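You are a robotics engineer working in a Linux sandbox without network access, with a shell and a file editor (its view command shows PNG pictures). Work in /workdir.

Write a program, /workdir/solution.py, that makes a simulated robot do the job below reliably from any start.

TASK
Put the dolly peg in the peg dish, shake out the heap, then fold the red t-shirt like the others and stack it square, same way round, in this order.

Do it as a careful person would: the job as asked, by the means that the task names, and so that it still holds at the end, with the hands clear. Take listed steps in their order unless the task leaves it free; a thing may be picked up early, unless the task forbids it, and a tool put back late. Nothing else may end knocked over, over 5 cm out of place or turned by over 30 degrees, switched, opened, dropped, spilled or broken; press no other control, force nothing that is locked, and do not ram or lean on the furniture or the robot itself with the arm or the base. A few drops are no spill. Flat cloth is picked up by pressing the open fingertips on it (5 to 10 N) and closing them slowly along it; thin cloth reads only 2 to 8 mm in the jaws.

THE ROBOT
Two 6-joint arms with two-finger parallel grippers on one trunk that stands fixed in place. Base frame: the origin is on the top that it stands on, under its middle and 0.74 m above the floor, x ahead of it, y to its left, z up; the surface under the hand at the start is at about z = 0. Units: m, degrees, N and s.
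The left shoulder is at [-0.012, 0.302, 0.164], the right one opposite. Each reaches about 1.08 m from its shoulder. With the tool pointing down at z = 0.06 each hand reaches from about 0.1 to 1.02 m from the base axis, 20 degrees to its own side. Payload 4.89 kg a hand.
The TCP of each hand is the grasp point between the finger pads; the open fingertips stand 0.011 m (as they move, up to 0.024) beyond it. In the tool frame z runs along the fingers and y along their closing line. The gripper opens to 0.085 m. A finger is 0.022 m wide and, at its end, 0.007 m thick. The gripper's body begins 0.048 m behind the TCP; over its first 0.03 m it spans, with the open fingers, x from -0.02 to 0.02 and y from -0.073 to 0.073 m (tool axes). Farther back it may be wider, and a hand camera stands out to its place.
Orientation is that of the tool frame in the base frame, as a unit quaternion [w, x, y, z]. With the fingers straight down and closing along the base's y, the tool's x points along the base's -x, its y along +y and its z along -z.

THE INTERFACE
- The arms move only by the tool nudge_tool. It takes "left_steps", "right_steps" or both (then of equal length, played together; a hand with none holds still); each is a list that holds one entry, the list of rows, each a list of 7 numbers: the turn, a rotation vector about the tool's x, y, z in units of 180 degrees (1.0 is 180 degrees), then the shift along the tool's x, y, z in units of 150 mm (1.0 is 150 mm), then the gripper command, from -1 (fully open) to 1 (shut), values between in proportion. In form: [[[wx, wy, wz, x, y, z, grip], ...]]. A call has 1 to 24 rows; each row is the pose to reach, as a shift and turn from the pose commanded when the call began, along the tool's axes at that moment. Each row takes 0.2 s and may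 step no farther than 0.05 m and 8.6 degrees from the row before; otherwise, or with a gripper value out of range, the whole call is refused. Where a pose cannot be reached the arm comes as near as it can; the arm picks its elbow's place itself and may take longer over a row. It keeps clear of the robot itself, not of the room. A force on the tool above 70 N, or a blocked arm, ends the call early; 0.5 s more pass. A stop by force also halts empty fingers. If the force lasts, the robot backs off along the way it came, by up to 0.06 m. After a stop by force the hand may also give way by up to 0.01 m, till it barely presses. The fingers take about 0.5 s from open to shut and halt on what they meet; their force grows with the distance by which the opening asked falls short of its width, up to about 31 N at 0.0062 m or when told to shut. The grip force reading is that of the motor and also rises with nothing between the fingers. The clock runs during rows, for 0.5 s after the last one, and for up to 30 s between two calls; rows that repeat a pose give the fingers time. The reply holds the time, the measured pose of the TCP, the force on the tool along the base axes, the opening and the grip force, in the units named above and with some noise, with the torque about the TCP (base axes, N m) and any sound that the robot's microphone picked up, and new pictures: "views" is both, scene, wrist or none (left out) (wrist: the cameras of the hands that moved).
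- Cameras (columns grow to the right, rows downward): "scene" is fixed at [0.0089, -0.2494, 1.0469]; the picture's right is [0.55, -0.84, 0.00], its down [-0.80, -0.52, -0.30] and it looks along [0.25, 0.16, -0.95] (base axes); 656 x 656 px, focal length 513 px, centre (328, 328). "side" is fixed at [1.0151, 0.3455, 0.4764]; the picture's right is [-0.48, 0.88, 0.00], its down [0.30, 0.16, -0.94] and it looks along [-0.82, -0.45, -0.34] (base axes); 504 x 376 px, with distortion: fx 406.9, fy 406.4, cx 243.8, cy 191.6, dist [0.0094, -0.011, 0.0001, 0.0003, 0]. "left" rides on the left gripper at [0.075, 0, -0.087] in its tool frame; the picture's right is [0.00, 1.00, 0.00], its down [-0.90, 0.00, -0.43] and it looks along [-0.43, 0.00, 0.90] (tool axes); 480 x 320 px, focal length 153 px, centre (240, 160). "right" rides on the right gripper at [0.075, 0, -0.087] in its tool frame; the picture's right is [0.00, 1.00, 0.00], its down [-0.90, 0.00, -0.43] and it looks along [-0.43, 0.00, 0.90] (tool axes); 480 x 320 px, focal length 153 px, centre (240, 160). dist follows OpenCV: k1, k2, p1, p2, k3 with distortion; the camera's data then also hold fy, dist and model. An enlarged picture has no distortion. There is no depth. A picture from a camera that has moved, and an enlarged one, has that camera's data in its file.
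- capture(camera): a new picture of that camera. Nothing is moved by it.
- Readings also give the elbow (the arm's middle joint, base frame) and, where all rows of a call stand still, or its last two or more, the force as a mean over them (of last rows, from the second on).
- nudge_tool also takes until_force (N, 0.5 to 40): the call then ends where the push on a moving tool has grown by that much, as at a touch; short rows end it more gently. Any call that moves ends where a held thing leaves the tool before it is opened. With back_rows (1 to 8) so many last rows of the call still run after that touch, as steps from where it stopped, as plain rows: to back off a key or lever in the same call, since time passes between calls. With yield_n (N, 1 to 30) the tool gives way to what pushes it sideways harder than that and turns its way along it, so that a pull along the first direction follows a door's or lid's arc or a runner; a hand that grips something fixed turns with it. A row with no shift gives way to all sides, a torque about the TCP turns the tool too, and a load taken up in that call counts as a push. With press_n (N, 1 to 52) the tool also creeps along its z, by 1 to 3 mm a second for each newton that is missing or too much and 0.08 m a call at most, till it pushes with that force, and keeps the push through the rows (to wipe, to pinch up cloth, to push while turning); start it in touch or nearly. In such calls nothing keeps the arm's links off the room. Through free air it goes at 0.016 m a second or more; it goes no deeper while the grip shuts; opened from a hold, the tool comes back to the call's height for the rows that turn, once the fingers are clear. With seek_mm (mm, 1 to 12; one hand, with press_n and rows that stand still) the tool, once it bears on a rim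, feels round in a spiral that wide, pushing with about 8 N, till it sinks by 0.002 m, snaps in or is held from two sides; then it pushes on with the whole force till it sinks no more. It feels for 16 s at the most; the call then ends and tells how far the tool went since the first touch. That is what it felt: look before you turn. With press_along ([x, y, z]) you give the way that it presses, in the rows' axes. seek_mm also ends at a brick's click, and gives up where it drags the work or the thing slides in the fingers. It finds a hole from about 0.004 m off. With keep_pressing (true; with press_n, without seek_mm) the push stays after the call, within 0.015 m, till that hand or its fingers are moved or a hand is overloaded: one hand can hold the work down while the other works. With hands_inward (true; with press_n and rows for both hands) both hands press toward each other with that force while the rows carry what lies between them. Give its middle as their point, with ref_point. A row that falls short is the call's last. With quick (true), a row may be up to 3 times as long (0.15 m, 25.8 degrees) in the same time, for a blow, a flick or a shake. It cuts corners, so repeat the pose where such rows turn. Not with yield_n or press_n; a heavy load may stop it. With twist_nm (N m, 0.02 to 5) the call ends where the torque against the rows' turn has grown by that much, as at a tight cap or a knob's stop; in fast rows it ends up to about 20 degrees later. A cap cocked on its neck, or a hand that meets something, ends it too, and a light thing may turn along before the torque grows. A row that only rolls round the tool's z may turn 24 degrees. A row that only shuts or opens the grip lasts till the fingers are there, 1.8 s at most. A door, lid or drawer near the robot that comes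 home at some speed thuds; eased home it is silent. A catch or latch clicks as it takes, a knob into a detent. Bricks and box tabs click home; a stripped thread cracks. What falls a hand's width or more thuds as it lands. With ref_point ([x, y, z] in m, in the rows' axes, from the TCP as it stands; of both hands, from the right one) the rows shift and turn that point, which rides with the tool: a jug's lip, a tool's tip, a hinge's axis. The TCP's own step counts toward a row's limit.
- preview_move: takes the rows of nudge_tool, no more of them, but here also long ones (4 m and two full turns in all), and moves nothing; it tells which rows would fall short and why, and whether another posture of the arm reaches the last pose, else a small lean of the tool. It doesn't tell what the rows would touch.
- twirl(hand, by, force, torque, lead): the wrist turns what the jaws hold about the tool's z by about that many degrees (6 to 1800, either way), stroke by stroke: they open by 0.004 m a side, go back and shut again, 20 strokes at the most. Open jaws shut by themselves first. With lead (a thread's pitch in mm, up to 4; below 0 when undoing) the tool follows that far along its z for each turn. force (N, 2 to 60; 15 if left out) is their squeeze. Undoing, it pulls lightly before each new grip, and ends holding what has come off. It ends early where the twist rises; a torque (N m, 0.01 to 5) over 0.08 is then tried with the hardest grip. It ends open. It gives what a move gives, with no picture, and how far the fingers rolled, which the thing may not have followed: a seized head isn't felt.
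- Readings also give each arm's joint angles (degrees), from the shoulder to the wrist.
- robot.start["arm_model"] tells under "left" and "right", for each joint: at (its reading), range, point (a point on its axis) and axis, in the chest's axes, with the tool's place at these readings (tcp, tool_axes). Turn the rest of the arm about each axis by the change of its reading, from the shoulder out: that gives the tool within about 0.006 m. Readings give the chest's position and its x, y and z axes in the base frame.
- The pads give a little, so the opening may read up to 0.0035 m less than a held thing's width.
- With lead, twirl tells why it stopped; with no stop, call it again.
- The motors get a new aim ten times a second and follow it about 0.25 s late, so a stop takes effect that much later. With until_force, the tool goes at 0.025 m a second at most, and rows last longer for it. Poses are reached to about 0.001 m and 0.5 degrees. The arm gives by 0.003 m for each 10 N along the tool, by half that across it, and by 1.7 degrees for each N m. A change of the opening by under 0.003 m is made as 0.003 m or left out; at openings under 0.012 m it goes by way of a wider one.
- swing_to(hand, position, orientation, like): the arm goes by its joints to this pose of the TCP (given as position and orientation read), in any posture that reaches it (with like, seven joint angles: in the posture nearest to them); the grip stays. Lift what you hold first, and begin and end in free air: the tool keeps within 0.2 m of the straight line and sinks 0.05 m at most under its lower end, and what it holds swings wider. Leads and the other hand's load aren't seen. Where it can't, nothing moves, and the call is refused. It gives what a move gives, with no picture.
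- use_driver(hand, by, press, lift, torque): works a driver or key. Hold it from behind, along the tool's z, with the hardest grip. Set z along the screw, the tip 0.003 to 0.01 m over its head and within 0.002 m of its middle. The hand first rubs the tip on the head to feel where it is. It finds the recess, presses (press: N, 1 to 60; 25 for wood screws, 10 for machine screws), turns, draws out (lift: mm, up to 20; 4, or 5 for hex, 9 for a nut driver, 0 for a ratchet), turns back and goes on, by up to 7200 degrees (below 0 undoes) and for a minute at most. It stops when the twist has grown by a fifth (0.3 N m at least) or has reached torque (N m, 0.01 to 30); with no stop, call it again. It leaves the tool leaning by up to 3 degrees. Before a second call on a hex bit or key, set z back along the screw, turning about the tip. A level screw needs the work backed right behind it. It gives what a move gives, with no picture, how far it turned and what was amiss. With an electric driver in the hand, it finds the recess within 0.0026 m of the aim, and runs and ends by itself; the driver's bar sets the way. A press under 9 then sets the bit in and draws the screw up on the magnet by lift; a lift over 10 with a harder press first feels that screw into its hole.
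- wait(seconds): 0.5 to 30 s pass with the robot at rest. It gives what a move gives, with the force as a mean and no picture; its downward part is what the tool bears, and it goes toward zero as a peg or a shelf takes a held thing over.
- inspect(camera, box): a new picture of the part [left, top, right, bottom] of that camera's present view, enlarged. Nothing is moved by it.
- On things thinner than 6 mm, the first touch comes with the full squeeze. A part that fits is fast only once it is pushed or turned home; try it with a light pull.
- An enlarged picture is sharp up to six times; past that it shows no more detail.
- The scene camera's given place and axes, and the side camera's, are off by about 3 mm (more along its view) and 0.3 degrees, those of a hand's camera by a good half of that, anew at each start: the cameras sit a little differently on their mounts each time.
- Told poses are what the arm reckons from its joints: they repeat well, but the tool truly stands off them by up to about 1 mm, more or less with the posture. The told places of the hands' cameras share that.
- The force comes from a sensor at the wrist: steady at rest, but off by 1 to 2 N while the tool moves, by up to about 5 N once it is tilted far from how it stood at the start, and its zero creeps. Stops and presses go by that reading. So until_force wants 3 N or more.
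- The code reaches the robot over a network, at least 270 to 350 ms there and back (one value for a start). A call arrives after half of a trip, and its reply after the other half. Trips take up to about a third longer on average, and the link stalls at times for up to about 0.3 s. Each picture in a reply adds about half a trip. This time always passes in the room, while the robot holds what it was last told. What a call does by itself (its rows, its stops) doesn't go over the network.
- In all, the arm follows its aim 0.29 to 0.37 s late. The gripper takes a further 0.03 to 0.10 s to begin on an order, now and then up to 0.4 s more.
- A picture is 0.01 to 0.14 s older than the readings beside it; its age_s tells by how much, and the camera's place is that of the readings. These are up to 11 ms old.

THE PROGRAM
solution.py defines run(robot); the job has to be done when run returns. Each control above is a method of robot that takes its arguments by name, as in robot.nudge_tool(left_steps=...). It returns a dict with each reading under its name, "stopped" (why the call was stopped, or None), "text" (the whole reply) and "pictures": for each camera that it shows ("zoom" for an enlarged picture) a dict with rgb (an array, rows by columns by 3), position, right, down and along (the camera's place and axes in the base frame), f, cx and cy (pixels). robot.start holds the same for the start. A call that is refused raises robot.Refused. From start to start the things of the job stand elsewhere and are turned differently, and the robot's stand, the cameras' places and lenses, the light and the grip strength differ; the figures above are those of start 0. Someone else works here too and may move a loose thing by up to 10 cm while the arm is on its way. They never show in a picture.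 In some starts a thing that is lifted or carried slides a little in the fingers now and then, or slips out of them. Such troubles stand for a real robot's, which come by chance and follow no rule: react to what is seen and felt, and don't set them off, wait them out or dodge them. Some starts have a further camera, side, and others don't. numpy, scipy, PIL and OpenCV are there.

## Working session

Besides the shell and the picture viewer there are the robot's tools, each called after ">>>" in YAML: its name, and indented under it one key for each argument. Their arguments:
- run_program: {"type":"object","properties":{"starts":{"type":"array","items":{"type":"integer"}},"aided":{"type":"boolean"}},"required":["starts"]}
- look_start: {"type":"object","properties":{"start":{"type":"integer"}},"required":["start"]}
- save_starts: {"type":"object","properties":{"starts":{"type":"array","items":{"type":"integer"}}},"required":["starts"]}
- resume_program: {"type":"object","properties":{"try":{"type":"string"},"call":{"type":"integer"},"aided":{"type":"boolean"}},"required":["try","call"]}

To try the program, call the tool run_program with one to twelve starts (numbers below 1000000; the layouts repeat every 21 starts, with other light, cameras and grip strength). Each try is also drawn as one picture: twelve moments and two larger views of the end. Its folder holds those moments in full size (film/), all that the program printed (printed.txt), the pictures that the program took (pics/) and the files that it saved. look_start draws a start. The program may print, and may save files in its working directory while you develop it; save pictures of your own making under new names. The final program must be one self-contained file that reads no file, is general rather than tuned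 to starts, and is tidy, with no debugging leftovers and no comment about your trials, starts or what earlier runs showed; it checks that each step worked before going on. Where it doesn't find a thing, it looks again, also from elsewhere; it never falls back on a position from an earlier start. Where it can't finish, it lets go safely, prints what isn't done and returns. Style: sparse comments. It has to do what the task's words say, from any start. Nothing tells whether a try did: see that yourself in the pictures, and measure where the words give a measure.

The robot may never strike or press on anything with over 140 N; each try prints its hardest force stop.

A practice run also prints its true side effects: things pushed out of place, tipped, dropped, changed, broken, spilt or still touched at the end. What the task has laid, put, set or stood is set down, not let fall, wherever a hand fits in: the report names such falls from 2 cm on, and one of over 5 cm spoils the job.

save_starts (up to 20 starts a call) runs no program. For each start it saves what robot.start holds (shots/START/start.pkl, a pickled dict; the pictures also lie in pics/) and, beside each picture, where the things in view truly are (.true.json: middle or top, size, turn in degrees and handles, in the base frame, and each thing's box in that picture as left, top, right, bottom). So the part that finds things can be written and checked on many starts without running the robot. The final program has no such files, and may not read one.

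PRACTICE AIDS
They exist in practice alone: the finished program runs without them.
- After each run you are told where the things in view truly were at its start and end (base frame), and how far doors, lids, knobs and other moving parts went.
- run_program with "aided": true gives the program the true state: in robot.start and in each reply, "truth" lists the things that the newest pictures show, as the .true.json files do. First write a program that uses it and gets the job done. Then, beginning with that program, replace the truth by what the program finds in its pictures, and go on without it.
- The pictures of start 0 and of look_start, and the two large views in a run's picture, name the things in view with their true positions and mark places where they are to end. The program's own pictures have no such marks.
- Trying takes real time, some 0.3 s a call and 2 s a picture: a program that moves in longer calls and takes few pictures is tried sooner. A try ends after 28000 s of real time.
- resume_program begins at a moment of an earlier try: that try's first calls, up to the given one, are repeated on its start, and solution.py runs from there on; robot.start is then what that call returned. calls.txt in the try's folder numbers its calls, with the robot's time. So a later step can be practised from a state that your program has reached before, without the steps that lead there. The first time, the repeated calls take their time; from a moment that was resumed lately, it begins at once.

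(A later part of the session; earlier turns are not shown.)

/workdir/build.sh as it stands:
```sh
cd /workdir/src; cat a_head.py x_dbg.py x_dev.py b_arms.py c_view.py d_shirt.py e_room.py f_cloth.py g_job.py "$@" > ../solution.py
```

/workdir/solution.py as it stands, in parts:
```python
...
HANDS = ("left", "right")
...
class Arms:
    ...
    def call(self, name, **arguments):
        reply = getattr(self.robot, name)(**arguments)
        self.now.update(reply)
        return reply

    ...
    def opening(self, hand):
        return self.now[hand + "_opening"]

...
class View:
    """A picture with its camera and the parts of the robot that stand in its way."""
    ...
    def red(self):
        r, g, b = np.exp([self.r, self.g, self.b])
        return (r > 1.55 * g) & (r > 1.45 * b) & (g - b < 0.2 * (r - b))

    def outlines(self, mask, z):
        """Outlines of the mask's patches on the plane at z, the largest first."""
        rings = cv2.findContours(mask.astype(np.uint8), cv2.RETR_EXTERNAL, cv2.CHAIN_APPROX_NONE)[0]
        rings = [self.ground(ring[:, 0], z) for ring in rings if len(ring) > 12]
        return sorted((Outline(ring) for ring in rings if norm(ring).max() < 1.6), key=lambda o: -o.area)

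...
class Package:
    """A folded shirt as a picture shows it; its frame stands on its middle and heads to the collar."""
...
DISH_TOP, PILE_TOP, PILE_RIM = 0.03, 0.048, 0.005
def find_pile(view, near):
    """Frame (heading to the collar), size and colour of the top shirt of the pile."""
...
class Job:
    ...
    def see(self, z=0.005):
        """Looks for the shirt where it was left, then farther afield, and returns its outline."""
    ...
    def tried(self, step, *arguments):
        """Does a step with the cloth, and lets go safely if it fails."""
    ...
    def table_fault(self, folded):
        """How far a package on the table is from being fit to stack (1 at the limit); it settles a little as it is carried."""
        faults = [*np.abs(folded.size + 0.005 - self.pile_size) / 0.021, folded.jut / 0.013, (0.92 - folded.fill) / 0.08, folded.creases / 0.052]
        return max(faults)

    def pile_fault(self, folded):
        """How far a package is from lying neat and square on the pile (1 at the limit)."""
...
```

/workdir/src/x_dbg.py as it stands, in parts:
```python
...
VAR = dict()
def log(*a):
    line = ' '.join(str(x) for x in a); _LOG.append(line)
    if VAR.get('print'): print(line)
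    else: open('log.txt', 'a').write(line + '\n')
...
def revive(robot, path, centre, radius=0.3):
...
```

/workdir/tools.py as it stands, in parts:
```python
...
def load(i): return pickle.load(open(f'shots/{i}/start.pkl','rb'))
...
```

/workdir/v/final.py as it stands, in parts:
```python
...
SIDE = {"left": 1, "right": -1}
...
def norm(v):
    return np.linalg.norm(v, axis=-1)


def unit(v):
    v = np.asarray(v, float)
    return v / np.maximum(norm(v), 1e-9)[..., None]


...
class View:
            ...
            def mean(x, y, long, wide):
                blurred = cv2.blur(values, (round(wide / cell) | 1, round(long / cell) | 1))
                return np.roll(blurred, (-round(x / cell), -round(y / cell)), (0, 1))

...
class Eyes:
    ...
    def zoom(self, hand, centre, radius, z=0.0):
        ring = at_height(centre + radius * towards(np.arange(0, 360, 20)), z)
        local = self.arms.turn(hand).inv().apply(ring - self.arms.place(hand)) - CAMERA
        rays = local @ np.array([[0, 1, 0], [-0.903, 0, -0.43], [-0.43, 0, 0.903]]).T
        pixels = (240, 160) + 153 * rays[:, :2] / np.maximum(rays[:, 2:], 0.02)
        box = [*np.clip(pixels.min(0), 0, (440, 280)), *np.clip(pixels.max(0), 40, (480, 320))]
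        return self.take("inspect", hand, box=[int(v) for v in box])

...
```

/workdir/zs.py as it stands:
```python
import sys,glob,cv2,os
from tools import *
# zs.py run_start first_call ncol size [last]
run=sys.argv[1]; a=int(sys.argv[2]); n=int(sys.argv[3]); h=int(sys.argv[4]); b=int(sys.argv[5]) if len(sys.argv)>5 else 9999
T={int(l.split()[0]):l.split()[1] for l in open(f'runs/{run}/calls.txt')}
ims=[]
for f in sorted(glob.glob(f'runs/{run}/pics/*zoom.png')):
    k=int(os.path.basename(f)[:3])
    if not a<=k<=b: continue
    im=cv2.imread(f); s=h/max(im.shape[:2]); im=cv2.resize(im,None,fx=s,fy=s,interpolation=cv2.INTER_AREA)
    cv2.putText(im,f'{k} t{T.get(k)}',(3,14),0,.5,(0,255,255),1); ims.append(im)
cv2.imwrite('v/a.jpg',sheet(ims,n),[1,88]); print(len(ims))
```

```bash
cd /workdir; diff runs/022_start2000/solution.py solution.py | cut -c1-210
```

```text
56,92d55
< import time as _t, os as _os, pickle as _pk, sys as _sys
< _T0 = _t.time(); _LOG = []
< VAR = dict()
< def log(*a):
<     line = ' '.join(str(x) for x in a); _LOG.append(line)
<     if VAR.get('print'): print(line)
<     else: open('log.txt', 'a').write(line + '\n')
< def truth(arms):
<     return [(x.get('lies_open'), x.get('top_z')) for x in arms.now.get('truth', []) if x['name'] == 'red t-shirt'] or ''
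< np.set_printoptions(suppress=True, linewidth=200)
< def dump(job):
<     if VAR.get('mock'): return
<     r = job.room; F = lambda f: (f.origin, f.angle)
<     _pk.dump(dict(model=job.robot.start['arm_model'], edge=r.edge.astype('f4'), fixed=r.fixed, things={k: (F(v[0]), *v[1:]) for k, v in r.things.items()},
<                   pile_size=job.pile_size, pile_colour=job.pile_colour), open('state.pkl', 'wb'))
< def revive(robot, path, centre, radius=0.3):
<     d = _pk.load(open(path, 'rb'))
<     class R:
<         start = {**robot.start, 'arm_model': d['model']}
<         def __getattr__(s, k): return getattr(robot, k)
<     job = Job(R())
<     r = job.room = Room.__new__(Room)
<     r.cells = r.CORNER + r.CELL * lattice(*map(np.arange, r.SHAPE)); r.edge, r.fixed, r.things = d['edge'], d['fixed'], {}
<     r.note(**{k: (Frame(*v[0]), *v[1:]) for k, v in d['things'].items()})
<     job.pile, job.pile_size, job.pile_colour = r.things['pile'][0], d['pile_size'], d.get('pile_colour')
<     job.arms.ground, job.hands = r.height, Hands(job.arms, r)
<     job.centre, job.radius = np.array(centre, float), radius
<     job.plan_sites()
<     return job
< def dev(robot):
<     if VAR.get('mock'): return False
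<     VAR['start'] = int(_os.getcwd().split('start')[-1].split('_')[0])
<     if robot.start['time_s'] > 1:
<         exec(open('/workdir/exp.py').read(), globals())
<         experiment(robot)
<         return True
<     return False
364,365c327,328
<         done = not reply["stopped"] and all(norm(self.place(h) - t[-1, :3]) < 0.1 if "press_n" in options
<                                             else norm(self.place(h) - t[-1, :3]) < 0.025 for h, t in rows.items())
---
>         leeway = 0.1 if "press_n" in options else 0.045 if "quick" in options else 0.025
>         done = not reply["stopped"] and all(norm(self.place(h) - t[-1, :3]) < leeway for h, t in rows.items())
375d337
<         if short or not done and 'until_force' not in options: log('   STOP', reply['stopped'], [l for l in reply['text'].split('\n') if 'reach' in l or 'clear' in l or 'short' in l], {h: (t[-1].round(2).toli
426d387
<             log('   UNTANGLE', {h: (self.sent[h].round(2).tolist(), goals[h].round(2).tolist()) for h in HANDS})  #DBG
428a390,391
> 
> 
751a715
> 
925d888
<         log('   pile', middle.round(3), round(angle), np.round([length, width, outline.area / length / width, *ends], 3))  #DBG
939d901
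<     log('   %s score %.2f' % (name, score), frame.origin.round(3), frame.angle)  #DBG
1077d1038
<         log('   costs', np.round(costs))  #DBG
1107d1067
<         log('   pinched', {h: (self.arms.place(h).round(3).tolist(), self.arms.sent[h][3:6].round().tolist(), self.arms.opening(h), self.arms.now[h + '_wrist_force'][2]) for h in picks})  #DBG
1175a1136,1137
> 
> 
1179c1141
< LATE, TOO_LATE = 2300, 2900
---
> LATE, TOO_LATE = 2300, 2900  # seconds after which a rough fold will do, and after which it gives up
1181d1142
< LATE, TOO_LATE = 1500, 1850  #DBG
1255d1215
<         log('   peg plan', [(round(o[0]), o[1], o[2][3:6].round().tolist()) for o in options])  #DBG
1286d1245
<                     log('   peg grasp', pick.round(3), arms.opening(hand))  #DBG
1307d1265
<             log('   peg down', down.round(3), arms.opening(hand))  #DBG
1320,1321c1278,1279
<             log('   wood %.2f' % wood_in(self.view, dish))  #DBG
<             if wood_in(self.view, dish) > 0.15 - 0.01 * attempt and (self.in_dish(peg, dish) if peg else attempt):
---
>             wooden = wood_in(self.view, dish) > (0.1 if peg and attempt else 0.15 - 0.01 * attempt)
>             if wooden and (self.in_dish(peg, dish) if peg else attempt):
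1350d1307
<         log('see', round(self.arms.now['time_s']), np.round(np.hstack(outline.box()), 3), round(outline.area, 3), truth(self.arms))  #DBG
1357d1313
<         log('   neckline %.3f' % score)  #DBG
1413d1368
<         log('trail', hand, point.round(3), stops[1][hand][:2].round(2), end.round(2))  #DBG
1432d1386
<         log('lay', hold.middle.round(2), round(hold.line), round(hold.width, 3), '->', site.origin.round(2), site.angle, order, round(line))  #DBG
1440d1393
<             log('   stretched', round(hold.width, 3))  #DBG
1465d1417
<         log(kind, [(round(p[0]), p[4]) for p in plans])  #DBG
1521d1472
<         log('handedness', np.round(list(costs.values())))  #DBG
1537d1487
<         log('facing', face, [(round(p[0]), p[3]) for p in plans], round(direct))  #DBG
1547d1496
<         log('   foldable', round(cost), self.room.inside(body).min().round(3), self.room.clear(body).min().round(3))  #DBG
1585d1533
<             log('   fit %.2f flat %.2f fault %.3f' % (misfit, flat_misfit, fault), lie.numbers.round(2), self.face, steps[-1:])  #DBG
1593d1540
<                 log('REACH', reach.round(3), 'face', face, 'lays', lays)  #DBG
1613d1559
<                 log('   DROPPED', [self.arms.opening(h) for h in HANDS])  #DBG
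1625d1570
<             log('   DROPPED', [self.arms.opening(h) for h in HANDS])  #DBG
1630,1631c1575
<     @staticmethod
<     def fold_grip(shirt, outline, name, side, crease):
---
>     def fold_grip(self, shirt, outline, name, side, crease, misses):
1643,1644c1587,1588
<         start, end = point - 0.007 * out, shirt.world((along, side * (2 * crease + slack - far)))
<         log('   grip', name, np.round([along, far], 3))  #DBG
---
>         deeper = min(0.004 * misses + 0.01 * (self.room.clear(point + 0.02 * out) < 0.005), 0.014)
>         start, end = point - (0.007 + deeper) * out, shirt.world((along, side * (2 * crease + slack + deeper - far)))
1651,1652c1595,1596
<         crease = self.pile_size[1] / 2 - side * LOPSIDED[0] / 2
<         for _ in range(4):
---
>         crease, misses = self.pile_size[1] / 2 - side * LOPSIDED[0] / 2, 0
>         for _ in range(5):
1654d1597
<             log('   over', side, over.round(3))  #DBG
1658c1601
<             grips = [self.fold_grip(shirt, outline, name, side, crease) for name in names]
---
>             grips = [self.fold_grip(shirt, outline, name, side, crease, misses) for name in names]
1660,1662c1603,1604
<             log('fold', side, names, round(cost))  #DBG
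<             self.tried(self.hands.lead, grips[:1] if cost > 80 else grips, -side * shirt.axes[1])
<             outline = self.see()
---
>             led = self.tried(self.hands.lead, grips[:1] if cost > 80 or misses else grips, -side * shirt.axes[1])
>             outline, misses = self.see(), 0 if led else misses + 1
1673d1614
<         log('strip', np.round([aside, np.degrees(slope), hem, length], 3), widths.round(3))  #DBG
1690d1630
<         log('halve', np.round([along, off, hold.width, skew], 3))  #DBG
1708d1647
<                 log('BAD STRIP %.2f' % fault)  #DBG
1719d1657
<         log('folded', folded.frame.origin.round(3), round(folded.frame.angle), 'size', folded.size.round(3), 'fill %.2f jut %.3f collar %.3f %.3f creases %.3f' % (folded.fill, folded.jut, folded.collar, folde
1731,1732d1668
<         log('folded', folded.frame.origin.round(3), round(folded.frame.angle), 'size', folded.size.round(3), 'fill %.2f jut %.3f collar %.3f %.3f creases %.3f' % (folded.fill, folded.jut, folded.collar, folde
<         log('RESULT', self.pile.local(folded.frame.origin).round(3), round(wrap(folded.frame.angle - self.pile.angle)), (folded.size - self.pile_size).round(3), 'fault %.2f' % max(faults))  #DBG
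1748d1683
<         log('stack', hold.middle.round(3), round(hold.line), 'width %.3f along %.3f' % (hold.width, along))  #DBG
1755d1689
<         log('   laid', {h: self.arms.sent[h][3:6].round().tolist() for h in HANDS})  #DBG
1776d1709
<         dump(self)  #DBG
1779d1711
<             log('ROUND', ease, round(self.arms.now['time_s']))  #DBG
1790d1721
<         log('   wood %.2f' % wood_in(self.view, dish))  #DBG
1801d1731
<                 import traceback; log(traceback.format_exc())  #DBG
1810d1739
<     if dev(robot): return  #DBG
```

```bash
cd /workdir; for s in 3004 3010 3020 3003 3006 3009; do echo == $s; awk '{printf "%s:%s%s ", $1, $2, ($4=="inspect"?"I":($4=="capture"?"C":""))} NR>136{exit}' runs/023_start$s/calls.txt | cut -d' ' -f100-137; ls runs/023_start$s/pics/*zoom.png | xargs -n1 basename | cut -c1-3 | head -32 | tr '\n' ' '; echo; done; cat exp.py; ls runs/020_start1009 | tr '\n' ' '; ls runs | grep -v start | head; ls runs | grep '^021'
```

```text
== 3004
100:284.6 101:286.6 102:295.2 103:300.5 104:303.2 105:306.2 106:308.0 107:308.3I 108:310.5 109:310.9I 110:314.6 111:316.1 112:318.2 113:322.4 114:328.3 115:329.9 116:333.6 117:337.2 118:340.6 119:340.9I 120:343.1 121:343.4I 122:347.1 123:348.7 124:351.8 125:360.0 126:366.0 127:368.7 128:371.7 129:376.9 130:379.4 131:382.1 132:382.4I 133:385.2 134:386.7 135:389.3 136:393.4 137:400.1
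002 005 008 011 014 017 023 033 036 051 065 082 095 096 107 108 116 125 135 137 149 151 164 177 178 180 191 206 217 231 243 256 
== 3010
100:291.0I 101:295.3 102:296.9 103:298.9 104:302.5 105:307.7 106:310.5 107:312.5 108:312.9I 109:315.9 110:316.3I 111:320.7 112:323.2 113:325.5 114:329.1 115:335.1 116:338.9 117:342.6 118:345.7 119:346.0I 120:348.3 121:348.6I 122:349.2I 123:351.4 124:351.8I 125:355.6 126:357.1 127:360.3 128:368.7 129:374.5 130:377.3 131:380.3 132:385.5 133:388.1 134:390.7 135:391.1I 136:393.9 137:395.5
002 005 008 011 014 017 023 033 036 051 052 054 069 085 096 097 109 110 118 127 136 138 149 151 152 154 167 179 193 203 204 214 
== 3020
100:290.1 101:294.4 102:299.5 103:302.0 104:304.9 105:306.8 106:307.1I 107:310.5 108:310.8I 109:318.6 110:320.3 111:322.6 112:324.8 113:328.5 114:334.4 115:336.2 116:340.0 117:344.0 118:348.8 119:349.1I 120:351.3 121:351.6I 122:353.8 123:355.3 124:358.1 125:366.2 126:371.4 127:374.3 128:379.6 129:382.1 130:384.6 131:384.9I 132:387.7 133:389.2 134:392.1 135:395.2 136:400.9 137:402.2
002 005 010 013 018 024 034 037 054 070 082 083 095 096 107 108 117 125 136 138 151 153 165 177 190 202 213 224 239 250 251 258 
== 3003
100:291.6 101:291.9I 102:299.6 103:301.0 104:303.4 105:305.6 106:309.4 107:315.3 108:318.3 109:322.1 110:325.1 111:329.9 112:330.2I 113:330.8I 114:333.1 115:333.4I 116:333.9I 117:336.1 118:336.5I 119:338.8 120:339.1I 121:341.2 122:342.8 123:345.4 124:353.3 125:359.1 126:362.6 127:365.4 128:370.6 129:373.1 130:375.8 131:376.1I 132:378.9 133:380.4 134:383.1 135:391.4 136:397.4 137:398.9
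002 005 010 013 016 023 032 035 036 038 053 070 082 083 095 096 105 113 123 125 127 141 142 144 145 147 149 162 174 186 200 213 
== 3006
100:276.3I 101:281.7 102:284.1 103:292.5 104:296.5 105:299.1 106:301.5 107:301.8I 108:305.1 109:306.7 110:315.1 111:318.6 112:321.4 113:325.2 114:325.5I 115:329.6 116:331.2 117:333.2 118:337.5 119:342.9 120:345.6 121:347.6 122:347.9I 123:350.9 124:351.2I 125:354.9 126:356.5 127:358.7 128:362.4 129:368.2 130:372.0 131:376.0 132:379.2 133:379.6I 134:382.4 135:382.8I 136:385.0 
002 005 008 011 014 021 030 033 034 036 052 067 068 071 086 100 113 114 125 126 135 143 152 155 165 167 
== 3009
100:294.4 101:299.6 102:302.3 103:305.8 104:306.2I 105:306.9I 106:311.4 107:314.0 108:322.4 109:328.3 110:329.4 111:334.4 112:337.0 113:339.6 114:339.9I 115:340.6I 116:343.4 117:345.1 118:353.4 119:359.2 120:364.2 121:366.8 122:369.4 123:369.8I 124:370.5I 125:374.8 126:376.5 127:384.7 128:388.7 129:391.2 130:393.7 131:394.1I 132:397.1 133:398.6 134:407.0 135:411.1 136:413.6 137:416.1
002 005 008 011 014 017 023 033 036 052 066 080 094 106 121 133 134 145 146 155 156 164 172 182 184 194 196 
STRIPS = {3: ('015', (0.5, 0.126), 15), 10: ('015', (0.479, 0.181), 46), 0: ('015', (0.441, -0.151), 120)}
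def snap(job, centre, radius=0.2, cams=('side',)):
    for c in cams:
        pic = job.robot.capture(camera=c)['pictures'][c] if c not in SNAP else SNAP[c]
        SNAP[c] = pic
        v = View(pic); px = v.pixel(np.array(centre)); r = v.f * radius / norm(np.array(centre) - v.position)
        box = [max(px[0] - r * 1.3, 0), max(px[1] - r, 0), min(px[0] + r * 1.3, v.size[0]), min(px[1] + r, v.size[1])]
        job.arms.call('inspect', camera=c, box=[int(b) for b in box])
SNAP = {}
def tlog(job, tag):
    log(tag, round(job.arms.now['time_s']), 'real', round(_t.time() - _T0), [{k: v for k, v in x.items() if k not in ('name', 'box')} for x in job.arms.now.get('truth', []) if x['name'] == 'red t-shirt'])
def experiment(robot):
    run, centre, angle = STRIPS[VAR['start']]
    job = revive(robot, f'/workdir/runs/{run}_start{VAR["start"]}/state.pkl', centre)
    self = job
    outline = job.see(); tlog(job, 'strip')
    middle, a, length, width = outline.box()
    a = angle + wrap(a - angle, 180)
    shirt = Frame(middle - towards(a) * length / 2, a)
    ahead, aside = shirt.axes
    options = []
    for order in (1, -1):
        corners = {h: outline.farthest(ahead + 1.2 * SIDE[h] * order * aside) for h in HANDS}
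        for yaws in itertools.product(*[self.hands.yaws(h, corners[h], ahead) for h in HANDS]):
            hold = Hold({h: pose(corners[h] - 0.016 * SIDE[h] * order * aside - 0.008 * ahead, 0, yaw, 0.04,
                                 -6 * ahead - 8 * SIDE[h] * order * aside) for h, yaw in zip(HANDS, yaws)}, 8)
            options.append([hold.picks, hold.at(shirt.world((0.02, 0)), 0.03, hold.line, -20 * ahead)])
    hold = Hold(self.hands.cheapest(options)[0], 8)
    s0 = shirt.local(hold.middle)[0]
    log('halve', s0, hold.width)
    self.hands.pinch(hold.picks, 0.016)
    line = Hold.uncrossed(shirt.angle + 90)
    hold.width += 0.01
    at = lambda s, z, lean=0: hold.at(shirt.world((s, 0)), z, line, -lean * ahead)
    self.hands.carry([at(s0 - 0.02, 0.06), at(s0 - 0.09, 0.14), at(0.21, 0.19)], 0.03)
    snap(job, at_height(shirt.world((0.2, 0)), 0.08))
    self.hands.carry([at(0.12, 0.13, 10)], 0.03)
    snap(job, at_height(shirt.world((0.2, 0)), 0.08))
    self.hands.carry([at(0.02, 0.035, 25)], 0.03, rest=1)
    snap(job, at_height(shirt.world((0.12, 0)), 0.04), 0.15)
    self.hands.release(HANDS, -ahead, 0.015)
    job.centre, job.radius = shirt.world((0.11, 0)), 0.17
    outline = job.see(0.015); tlog(job, 'package')
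    snap(job, at_height(shirt.world((0.12, 0)), 0.04), 0.15)
    local = shirt.local(outline.ring); log('extent', local.min(0).round(3), local.max(0).round(3))
    # carry
    ahead = -ahead; aside = -aside
    middle = shirt.world((local.min(0) + local.max(0)) / 2)
    options = []
    for order in (1, -1):
        corners = {h: outline.farthest(ahead + 1.0 * SIDE[h] * order * aside) for h in HANDS}
        for yaws in itertools.product(*[self.hands.yaws(h, corners[h], aside) for h in HANDS]):
            hold = Hold({h: pose(corners[h] - 0.016 * SIDE[h] * order * aside - 0.03 * ahead, 0, yaw, 0.055,
                                 -10 * SIDE[h] * order * aside) for h, yaw in zip(HANDS, yaws)}, 10)
            line = Hold.uncrossed(job.pile.angle + 90 * order)
            options.append([hold.picks, hold.at(job.pile.world((-0.12, 0)), 0.26, line), hold.at(job.pile.world((0.08, 0)), 0.07, line)])
    stops = self.hands.cheapest(options); hold = Hold(stops[0], 10)
    line = Hold.uncrossed(heading(stops[1]['left'][:2] - stops[1]['right'][:2]))
    self.hands.pinch(hold.picks, 0.02)
    snap(job, at_height(shirt.world((0.12, 0)), 0.04), 0.15)
    over = lambda s, z: hold.at(job.pile.world((s, 0)), PILE_TOP + z, line)
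    self.hands.carry([hold.at(hold.middle - 0.03 * ahead, 0.1, hold.line), hold.at(hold.middle - 0.12 * ahead, 0.3, hold.line), over(-0.125, 0.25)], rest=3)
    snap(job, at_height(job.pile.origin, 0.17))
    self.hands.carry([over(-0.125, 0.2), over(-0.1, 0.15), over(-0.02, 0.1)], 0.03)
    snap(job, at_height(job.pile.origin, 0.12))
    self.hands.carry([over(0.075, 0.02)], 0.03, rest=1)
    snap(job, at_height(job.pile.origin, 0.08), 0.15)
    ways = {}
    for h in HANDS:
        here = changed(self.arms.sent[h], opening=0.04); out = SIDE[h] * towards(line)
        ways[h] = [here, here, changed(here, here[:2] + 0.03 * out, here[2] + 0.015), changed(here, here[:2] + 0.04 * out, here[2] + 0.09)]
    self.arms.run(ways, 0.03)
    job.centre, job.radius = job.pile.origin, 0.17
    job.stacked(); tlog(job, 'end')
    snap(job, at_height(job.pile.origin, 0.06), 0.15)
calls.txt film film.png log.txt pics printed.txt solution.py state.pkl 
```

```bash
cd /workdir; cat > t43.py <<'E'
import glob,cv2,sys,os
import numpy as np
from tools import *
for r in sorted(sum((glob.glob(f'runs/{k}_start*') for k in sys.argv[1].split(',')),[])):
    C=[l.split() for l in open(r+'/calls.txt')]
    ins=[i for i,c in enumerate(C) if c[3]=='inspect']
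    fs=sorted(glob.glob(r+'/pics/*zoom.png'))
    assert len(ins)==len(fs),(r,len(ins),len(fs))
    for n,(i,f) in enumerate(zip(ins,fs)):
        im=np.log(cv2.imread(f).astype(float)+4); h,w=im.shape[:2]; b,g,rr=im[h//2-15:h//2+15,w//2-15:w//2+15].mean((0,1))
        if n>5 and b-g<-0.6 and rr+b-2*g<-0.3:
            j=ins[n+1]
            print(r[5:8],r[14:],os.path.basename(f)[:3],'call',C[i][0],C[i][1],np.diff([float(c[1]) for c in C[i:j]]).round(1))
E
python3 t43.py 023,022,020
```

```text
020 1000 139 call 111 323.9 [4.7 1.4 2.1 3.2 6.2 1.6 3.8 4.3 3.4]
020 1001 132 call 103 299.1 [3.5 1.4 2.2 3.2 5.9 3.9 3.9 2. ]
020 1002 201 call 165 516.5 [4.7 1.7 2.4 3.7 1.7 4.2 4.3]
020 1002 212 call 175 542.5 [4.7 1.7 2.3 3.8 5.9 4.  4.1 3.8 4.9]
020 1002 337 call 291 924.6 [3.5 1.5 2.2 3.9 5.9 1.8 3.9 4.3 4.9]
020 1002 476 call 422 1348.0 [3.4 1.4 2.3 4.1 5.9 1.9 3.8 4.4 4.9]
020 1003 156 call 126 370.8 [4.2 2.4 2.1 3.9 5.8 3.9 3.8 3.2]
020 1004 139 call 109 307.5 [4.6 1.3 2.1 3.4 5.8 1.5 3.8 3.9 4.8]
020 1005 309 call 264 856.7 [5.5 1.5 2.2 3.7 5.9 3.8 3.5 3. ]
020 1006 150 call 120 354.7 [3.3 1.4 2.1 3.  6.  3.7 3.6 3.1]
020 1006 396 call 346 1091.8 [5.4 1.6 2.2 3.8 6.2 1.5 3.8 3.  3.8]
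020 1008 153 call 122 371.7 [6.  1.4 2.2 3.9 5.9 2.2 4.  3.7 4.6]
020 1008 287 call 244 734.6 [6.1 1.4 2.2 3.2 5.9 2.2 3.9 3.6 4.6]
020 1008 389 call 340 1035.2 [4.3 1.4 2.2 3.9 5.9 2.2 4.1 3.6 4.7]
020 1009 157 call 128 361.1 [5.5 1.5 2.3 3.9 6.  2.5 3.6 3.6 3.3]
020 1010 144 call 115 326.2 [4.4 1.4 2.1 3.5 5.8 1.4 3.8 3.9 4.1]
020 1011 140 call 111 335.8 [4.  1.5 2.3 3.8 1.7 4.2 3.9]
020 1011 151 call 121 360.4 [4.6 1.5 2.3 3.7 6.  1.9 3.9 3.8 3.7]
020 1011 372 call 323 1076.6 [3.7 1.5 2.3 4.2 5.9 1.7 3.9 3.7 3.8]
022 2000 345 call 296 873.7 [6.3 2.4 2.2 3.1 5.8 1.5 3.8 4.4 3.4]
022 2001 252 call 211 651.9 [3.4 1.7 2.3 3.9 5.9 1.7 3.9 3.9 3.1]
022 2002 295 call 252 747.5 [3.8 1.6 2.2 3.9 5.9 1.6 3.9 3.5 3. ]
022 2003 222 call 183 561.1 [3.6 1.5 2.1 3.7 1.9 3.7 3.7]
022 2003 233 call 193 584.1 [3.4 1.7 2.3 3.9 5.8 1.5 3.7 4.2 3.1]
022 2003 365 call 316 975.4 [3.6 1.5 2.1 3.4 5.9 1.4 3.7 3.  3.2]
022 2004 218 call 178 537.1 [3.4 1.7 2.2 3.7 5.9 3.9 4.2 4.4]
022 2005 138 call 108 316.6 [7.1 2.3 1.6 2.2 4.1 5.9 1.6 3.9 4.2 4.4]
022 2006 134 call 107 311.5 [3.7 1.7 2.2 3.7 5.8 1.6 3.9 3.5 2.6]
022 2007 132 call 104 306.2 [3.3 1.5 2.1 3.7 5.7 3.8 3.7 2.1]
022 2009 122 call 96 277.7 [3.5 1.6 2.1 3.4 5.9 1.5 3.9 3.7 2. ]
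022 2015 457 call 404 1259.8 [5.9 1.6 2.2 3.7 5.8 1.6 3.8 3.8 2.6]
022 2018 176 call 142 424.6 [3.3 1.5 2.1 3.9 5.8 1.6 3.8 3.1 3.7]
022 2018 292 call 248 751.4 [4.6 1.5 2.1 4.  6.  2.5 3.8 3.6 3.3]
022 2020 134 call 105 304.3 [3.4 1.7 2.2 3.9 5.9 1.6 4.  3.6 4.3]
022 2020 250 call 208 626.9 [3.5 1.7 2.2 3.9 5.9 1.3 3.9 3.6 4.4]
022 2020 359 call 310 931.5 [3.5 1.7 2.2 3.7 6.  1.6 3.9 3.7 4.4]
022 2020 466 call 412 1249.5 [3.4 1.7 2.2 3.9 5.9 1.7 3.9 3.1 4.4]
023 3003 125 call 99 287.9 [3.7]
023 3003 127 call 101 291.9 [7.7 1.4 2.4 2.2 3.8 5.9 3.  3.8 3.  4.8]
023 3003 254 call 214 638.9 [4.6 1.6 2.1 3.4 1.5 3.8 3.2]
023 3003 265 call 224 664.0 [6.6 1.6 2.2 3.6 6.  2.1 3.9 2.6 4.7]
023 3003 385 call 336 1023.8 [6.1 1.6 2.2 3.7 5.9 2.2 4.1 4.2 4.6]
023 3004 137 call 109 310.9 [3.7 1.5 2.1 4.2 5.9 1.6 3.7 3.6 3.4]
023 3004 309 call 263 795.8 [4.  1.6 2.1 3.7 6.  1.5 3.9 3.5 3.5]
023 3006 155 call 124 351.2 [3.7 1.6 2.2 3.7 5.8 3.8 4.  3.2]
023 3009 184 call 149 444.5 [3.6 1.5 2.2 3.6 5.9 3.8 3.8 3. ]
023 3010 138 call 110 316.3 [4.4 2.5 2.3 3.6 6.  3.8 3.7 3.1]
023 3010 261 call 220 675.7 [4.1 2.5 2.1 3.2 6.2 1.6 3.8 4.1 3. ]
023 3016 131 call 105 304.1 [3.7 1.5 2.3 3.7 6.1 1.6 3.8 4.  3.3]
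023 3016 271 call 230 690.0 [6.7 2.5 2.3 4.  6.1 2.1 3.7 3.7 3.2]
023 3018 230 call 188 589.4 [3.6 1.6 2.3 3.8 6.  1.6 3.9 4.1 5. ]
023 3019 150 call 119 351.2 [3.7 1.9 2.1 4.  5.9 1.6 4.  4.2 3.3]
023 3020 138 call 108 310.8 [7.8 1.7 2.3 2.2 3.7 5.9 1.8 3.8 4.  4.8]
023 3020 278 call 233 697.4 [7.5 2.3 2.3 2.1 3.8 5.8 1.7 3.8 4.1 4.8]
023 3021 219 call 182 545.1 [4.7 1.9 2.4 3.7 1.9 4.6 4.6]
023 3021 230 call 192 572.5 [4.6 1.6 2.4 3.7 2.1 3.2 4.5]
023 3021 241 call 202 598.3 [4.6 1.9 2.4 3.7 5.9 1.6 3.9 3.  3.7]
023 3021 357 call 310 954.0 [3.4 1.6 2.3 3.7 5.9 3.9 4.3 3.4]
023 3021 473 call 420 1307.5 [4.5 2.1 2.4 3.7 7.  3.3 3.9 3.8 4.4]
023 3021 636 call 576 1821.3 [5.5 2.5 2.4 3.9 6.8 3.1 4.  4.7 3.5]
023 3021 839 call 774 2453.8 [4.7 2.  2.3 3.6 6.  2.4 3.9 3.6 3.5]
023 3022 331 call 284 916.3 [3.7 2.1 2.4 4.1 6.1 1.6 4.  3.6 3. ]
023 3022 440 call 388 1263.7 [7.4 1.7 2.4 3.8 6.  1.6 3.9 2.9 3. ]
023 3023 313 call 266 832.6 [4.5 1.6 2.1 4.1 5.9 3.8 4.1 2.6]
```

```bash
cd /workdir; ls runs/023_start3004/pics | grep -v zoom | tr '\n' ' '; echo; ls runs/023_start30*/pics/000_side.png; cp exp.py old/exp_015.py; cat > exp.py <<'E'
import json as _json
CASES = {3004: ('023_start3004', '020_start1009', 135, 137, 222), 3020: ('023_start3020', None, 136, 138, 226), 3021: ('023_start3021', None, 471, 473, 76)}
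OPT = _json.load(open('/workdir/opt.json'))
def oldpic(run, n):
    path = f'/workdir/runs/{run}/pics/{n:03d}_zoom.png'
    c = _json.load(open(path.replace('.png', '.json'))); c['rgb'] = cv2.imread(path)[..., ::-1].copy()
    return View(c)
def snaps(job, tag):
    log(tag, round(job.arms.now['time_s'], 1), {h: (job.arms.opening(h), job.arms.now[h + '_grasp_force'], job.arms.now[h + '_wrist_force']) for h in HANDS})
    if OPT.get('pics', 1):
        for h in HANDS: job.arms.call('inspect', camera=h, box=[60, 0, 420, 320])
def experiment(robot):
    run, state, a, b, angle = CASES[VAR['start']]
    v = oldpic(run, a); outline = v.outlines(v.red(), 0.018)[0]
    job = revive(robot, f'/workdir/runs/{state}/state.pkl', outline.centre)
    folded = Package(v, outline, angle, 0.025)
    job.pile, job.pile_size, job.pile_colour = find_pile(oldpic(run, b), job.pile.origin)
    job.table_fault(folded)
    carry, pinch = job.hands.carry, job.hands.pinch
    def pinch2(*a, **k):
        pinch(*a, **k); snaps(job, 'pinched')
    def carry2(stops, step=0.048, rest=0):
        for n, stop in enumerate(stops):
            if rest == 3 and n < 2: carry([stop], step); snaps(job, 'carry')
        carry(stops[2:] if rest == 3 else stops, step, rest); snaps(job, 'carry')
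    job.hands.carry, job.hands.pinch = carry2, pinch2
    job.tried(job.lift_over, folded, OPT.get('deeper', 0), 0.0006)
    outline = job.see(PILE_TOP + 0.02)
    job.pile_fault(Package(job.view, outline, job.pile.angle, PILE_TOP + 0.027))
    log('real', round(_t.time() - _T0))
E
echo '{}' > opt.json; sh build.sh; python3 - <<'E'
import pickle; d=pickle.load(open('/workdir/runs/020_start1009/state.pkl','rb')); print(d.keys(), d['things'])
import solution as S, numpy as np
exec(open('exp.py').read(), S.__dict__)
v=S.oldpic('023_start3004',135); o=v.outlines(v.red(),0.018)[0]; k=S.Package(v,o,222,0.025); print(k.frame.origin,k.frame.angle,k.size)
S.VAR['print']=1
print(S.find_pile(S.oldpic('023_start3004',137), d['things']['pile'][0][0]))
E
```

```text
000_left.json 000_left.png 000_right.json 000_right.png 000_scene.json 000_scene.png 000_side.json 000_side.png 003_scene.json 003_scene.png 006_scene.json 006_scene.png 009_scene.json 009_scene.png 012_scene.json 012_scene.png 
runs/023_start3003/pics/000_side.png
runs/023_start3004/pics/000_side.png
runs/023_start3006/pics/000_side.png
runs/023_start3009/pics/000_side.png
runs/023_start3010/pics/000_side.png
runs/023_start3016/pics/000_side.png
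runs/023_start3018/pics/000_side.png
runs/023_start3019/pics/000_side.png
runs/023_start3020/pics/000_side.png
runs/023_start3021/pics/000_side.png
runs/023_start3022/pics/000_side.png
runs/023_start3023/pics/000_side.png
dict_keys(['model', 'edge', 'fixed', 'things', 'pile_size', 'pile_colour']) {'pile': ((array([ 0.55490814, -0.20161739]), 181.93265879154205), array([0.24867717, 0.21141884]), 0.048), 'dish': ((array([ 0.30850537, -0.20376718]), 62.0), (0.125, 0.066), 0.03)}
[0.34182872 0.15027541] 221.63778485187336 [0.21959643 0.20186005]
   pile [ 0.556 -0.203] 2 [0.218 0.179 0.913 0.014 0.06 ]
(<solution.Frame object at 0x7fa5757b6030>, array([0.22774805, 0.18934222]), array([ 0.23366155, -0.88938504], dtype=float32))
```

```bash
cd /workdir; python3 - <<'E'
s=open('exp.py').read()
s=s.replace("""        for h in HANDS: job.arms.call('inspect', camera=h, box=[60, 0, 420, 320])
""","""        for h in HANDS: job.arms.call('inspect', camera=h, box=[60, 0, 420, 320])
        c = _json.load(open(f'/workdir/runs/023_start{VAR["start"]}/pics/000_side.json'))
        p = (job.arms.sent['left'][:3] + job.arms.sent['right'][:3]) / 2; p[2] = max(p[2] - 0.1, 0.03); d = p - c['position']
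        px = np.array([c['cx'], c['cy']]) + c['f'] * np.array([d @ c['right'], d @ c['down']]) / (d @ c['along']); r = c['f'] * 0.2 / norm(d)
        px = np.clip(px, r / 2, (504 - r / 2, 376 - r / 2))
        job.arms.call('inspect', camera='side', box=[int(b) for b in (max(px[0] - r, 0), max(px[1] - r, 0), min(px[0] + r, 504), min(px[1] + r, 376))])
""")
open('exp.py','w').write(s)
E
cat runs/023_start3004/pics/000_side.json
```

```text
{"position": [1.0406, 0.9779, 0.5878], "right": [-0.7421, 0.6703, 0.0], "down": [0.2377, 0.2631, -0.935], "along": [-0.6268, -0.6938, -0.3546], "f": 513.1, "cx": 243.8, "cy": 191.6, "fy": 512.4, "dist": [0.0094, -0.011, 0.0001, 0.0003, 0], "model": "radial", "age_s": 0.089}
```

>>> resume_program:
  try: "023_start3004"
  call: 109

```text
start 3004: the program ran to its end; ended at 360 s after 26 calls; force stops 0; side effects: none; picture: runs/024_start3004/film.png
truly, at the start (base frame, m): dolly peg middle [0.31, -0.331, 0.016], turned -28.0 degrees; peg dish top [0.308, -0.205, 0.012], turned 62.0 degrees; red t-shirt middle [0.359, 0.355, 0.032], its own corners (two of the hem, then the upper outer ends) [[0.377, 0.361, 0.021], [0.358, 0.369, 0.001], [0.331, 0.298, 0.001], [0.349, 0.462, 0.007]], the middle of its top edge [0.297, 0.367, 0.001], 20% lying open; folded yellow t-shirt middle [0.555, -0.202, 0.039], turned 92.0 degrees; folded blue t-shirt middle [0.556, -0.194, 0.018], turned 89.0 degrees; linen board middle [0.556, -0.197, 0.004], turned 90.0 degrees; peg board middle [0.337, -0.208, 0.004], turned 81.0 degrees; peg dish middle [0.308, -0.205, 0.02], turned 62.0 degrees
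truly, at the end (base frame, m): dolly peg middle [0.311, -0.204, 0.02], turned 61.0 degrees; peg dish top [0.308, -0.205, 0.012], turned 62.0 degrees; red t-shirt middle [0.568, -0.204, 0.063], its own corners (two of the hem, then the upper outer ends) [[0.499, -0.226, 0.056], [0.494, -0.172, 0.059], [0.585, -0.196, 0.055], [0.531, -0.263, 0.058]], the middle of its top edge [0.455, -0.195, 0.051], 30% lying open; folded yellow t-shirt middle [0.555, -0.202, 0.039], turned 91.0 degrees; folded blue t-shirt middle [0.556, -0.194, 0.018], turned 89.0 degrees; linen board middle [0.556, -0.197, 0.004], turned 90.0 degrees; peg board middle [0.337, -0.208, 0.004], turned 81.0 degrees; peg dish middle [0.308, -0.205, 0.02], turned 62.0 degrees
```

```bash
cd /workdir; cat runs/024_start3004/log.txt | cut -c1-220; python3 zs.py 024_start3004 0 6 310
```

```text
handedness [  340.    32.   297.     9.  8028.  4665. 11273.  7951.]
   pile [ 0.556 -0.203] 2 [0.218 0.179 0.913 0.014 0.06 ]
folded [0.342 0.15 ] 222 size [0.22  0.202] fill 0.89 jut 0.005 collar 0.054 0.005 creases 0.020 [0.15 0.83 0.39 0.39 0.38]
   costs [  724.    45.   682.    26. 13197.  7681. 18597. 13121.]
stack [0.299 0.108] 132 width 0.146 along 0.060
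   pinched {'left': ([0.253, 0.16, 0.007], [42.0, 10.0, 5.0], 0.0077, 8.8), 'right': ([0.348, 0.058, 0.007], [42.0, -7.0, 7.0], 0.0087, 14.7)}
pinched 332.6 {'left': (0.0077, 12.9, [4.4, -8.1, 8.8]), 'right': (0.0087, 22.2, [-8.6, 5.6, 14.7])}
carry 335.6 {'left': (0.0077, 13.0, [6.6, -9.1, -0.2]), 'right': (0.0077, 20.6, [-6.8, 7.8, -0.1])}
carry 339.4 {'left': (0.0077, 13.0, [6.1, -9.3, 0.1]), 'right': (0.0077, 20.3, [-7.1, 7.2, -0.2])}
carry 345.4 {'left': (0.0077, 13.4, [-0.2, -11.4, 0.2]), 'right': (0.0071, 19.9, [-0.4, 10.5, -0.2])}
carry 350.6 {'left': (0.0077, 12.5, [1.0, -10.8, 1.4]), 'right': (0.0071, 20.5, [1.2, 9.2, 2.3])}
   laid {'left': [-1.0, -0.0, -10.0], 'right': [-1.0, 0.0, 10.0]}
see 359 [  0.558  -0.2   175.283   0.222   0.21 ] 0.042 
folded [ 0.557 -0.203] 179 size [0.222 0.213] fill 0.88 jut 0.006 collar 0.072 0.003 creases 0.018 [0.26 1.14 0.91 0.52 0.6  0.6  0.44 0.14 0.  ]
RESULT [-0.    -0.001] -3 [-0.005  0.024] fault 1.14
real 1340
17
```

View /workdir/v/a.jpg

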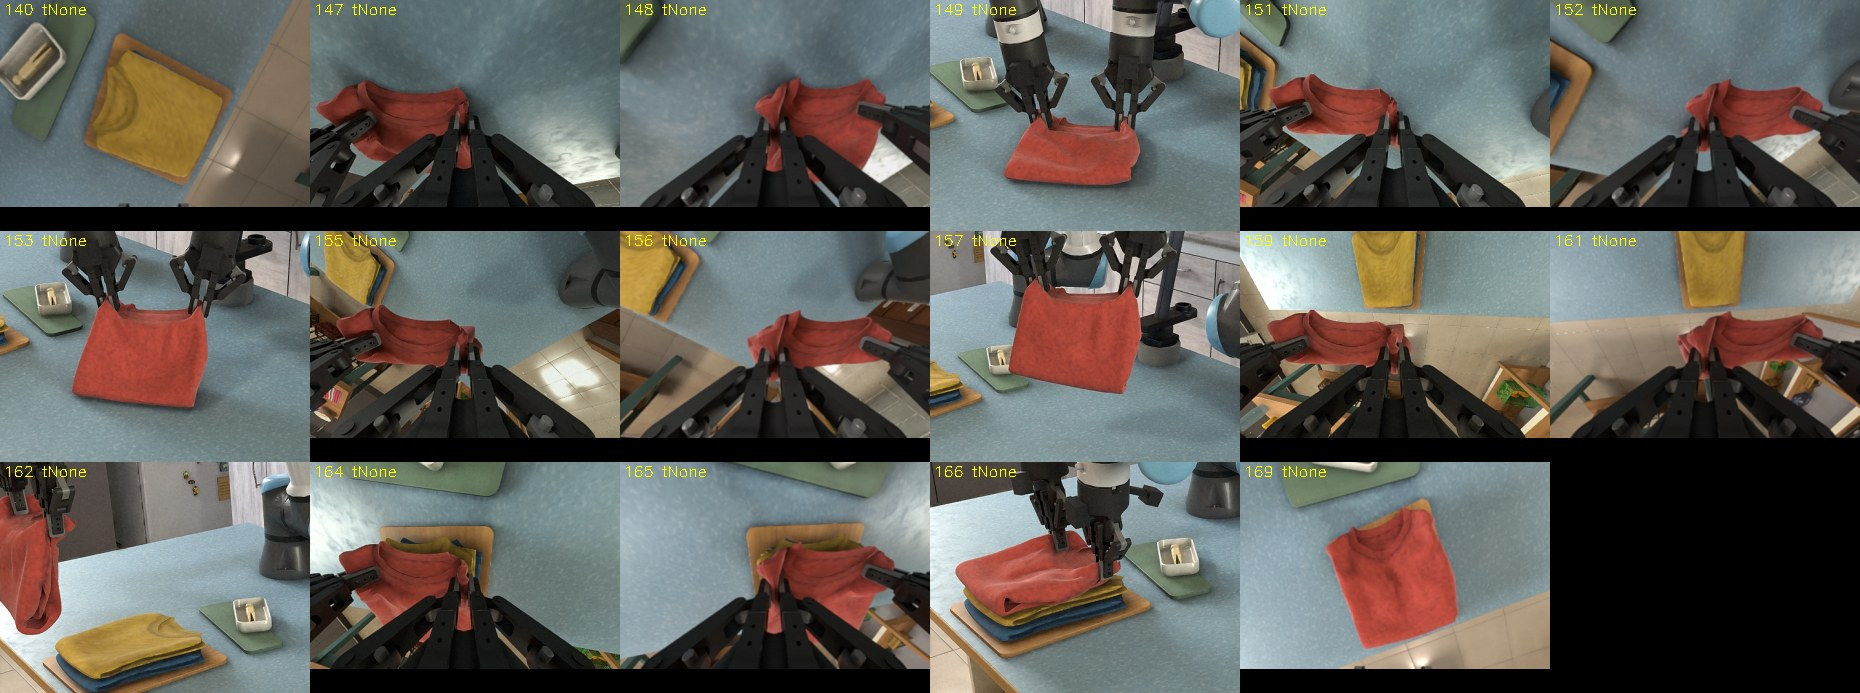

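```bash
cd /workdir; python3 - <<'E'
s=open('exp.py').read()
s=s.replace("""        pinch(*a, **k); snaps(job, 'pinched')
""","""        if OPT.get('pinched'):
            for h in HANDS: job.arms.sent[h][6] = 0
        else: pinch(*a, **k)
        snaps(job, 'pinched')
""")
s=s.replace("""        for n, stop in enumerate(stops):
            if rest == 3 and n < 2: carry([stop], step); snaps(job, 'carry')
        carry(stops[2:] if rest == 3 else stops, step, rest); snaps(job, 'carry')
""","""        for stop in stops:
            way = unit(stop['left'][:2] - stop['right'][:2])
            for h in HANDS: stop[h][:2] -= SIDE[h] * way * OPT.get('slack', 0) / 2
        carry(stops, step, rest); snaps(job, 'carry')
""")
open('exp.py','w').write(s)
E
echo '{"pinched":1}' > opt.json
```

```text
(no output)
```

>>> resume_program:
  try: "023_start3004"
  call: 113

```text
start 3004: the program ran to its end; ended at 358 s after 15 calls; force stops 0; side effects: none; picture: runs/025_start3004/film.png
truly, at the start (base frame, m): dolly peg middle [0.31, -0.331, 0.016], turned -28.0 degrees; peg dish top [0.308, -0.205, 0.012], turned 62.0 degrees; red t-shirt middle [0.359, 0.355, 0.032], its own corners (two of the hem, then the upper outer ends) [[0.377, 0.361, 0.021], [0.358, 0.369, 0.001], [0.331, 0.298, 0.001], [0.349, 0.462, 0.007]], the middle of its top edge [0.297, 0.367, 0.001], 20% lying open; folded yellow t-shirt middle [0.555, -0.202, 0.039], turned 92.0 degrees; folded blue t-shirt middle [0.556, -0.194, 0.018], turned 89.0 degrees; linen board middle [0.556, -0.197, 0.004], turned 90.0 degrees; peg board middle [0.337, -0.208, 0.004], turned 81.0 degrees; peg dish middle [0.308, -0.205, 0.02], turned 62.0 degrees
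truly, at the end (base frame, m): dolly peg middle [0.311, -0.204, 0.02], turned 61.0 degrees; peg dish top [0.308, -0.205, 0.012], turned 62.0 degrees; red t-shirt middle [0.581, -0.219, 0.06], its own corners (two of the hem, then the upper outer ends) [[0.52, -0.242, 0.051], [0.644, -0.307, 0.017], [0.61, -0.151, 0.051], [0.528, -0.256, 0.069]], the middle of its top edge [0.452, -0.203, 0.051], 34% lying open; folded yellow t-shirt middle [0.555, -0.202, 0.039], turned 92.0 degrees; folded blue t-shirt middle [0.556, -0.194, 0.018], turned 89.0 degrees; linen board middle [0.556, -0.197, 0.004], turned 90.0 degrees; peg board middle [0.337, -0.208, 0.004], turned 81.0 degrees
```

```bash
cd /workdir; cat runs/025_start3004/log.txt | cut -c1-220; python3 zs.py 025_start3004 0 3 520
```

```text
handedness [  339.    34.   294.     8.  8022.  4659. 11268.  7945.]
   pile [ 0.556 -0.203] 2 [0.218 0.179 0.913 0.014 0.06 ]
folded [0.342 0.15 ] 222 size [0.22  0.202] fill 0.89 jut 0.005 collar 0.054 0.005 creases 0.020 [0.15 0.83 0.39 0.39 0.38]
   costs [  723.    44.   676.    20. 13197.  7680. 18591. 13116.]
stack [0.299 0.108] 132 width 0.146 along 0.060
pinched 322.4 {'left': (0.0068, 12.8, [5.5, -7.6, 8.0]), 'right': (0.0081, 21.5, [-8.0, 5.3, 12.7])}
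carry 342.7 {'left': (0.0047, 21.9, [-0.4, -10.4, 1.9]), 'right': (0.0071, 19.6, [0.1, 9.8, -0.9])}
carry 348.1 {'left': (0.0056, 21.9, [0.5, -14.5, 2.7]), 'right': (0.0077, 19.9, [1.3, 13.0, -0.9])}
   laid {'left': [-1.0, -0.0, -10.0], 'right': [-1.0, 0.0, 10.0]}
see 357 [  0.563  -0.202 171.095   0.241   0.227] 0.044 
folded [ 0.561 -0.205] 174 size [0.241 0.229] fill 0.80 jut 0.011 collar 0.057 0.002 creases 0.026 [0.61 1.89 1.61 0.92 1.76 0.86 0.79 0.08 0.  ]
RESULT [-0.004  0.002] -8 [0.013 0.04 ] fault 1.89
real 361
10
```

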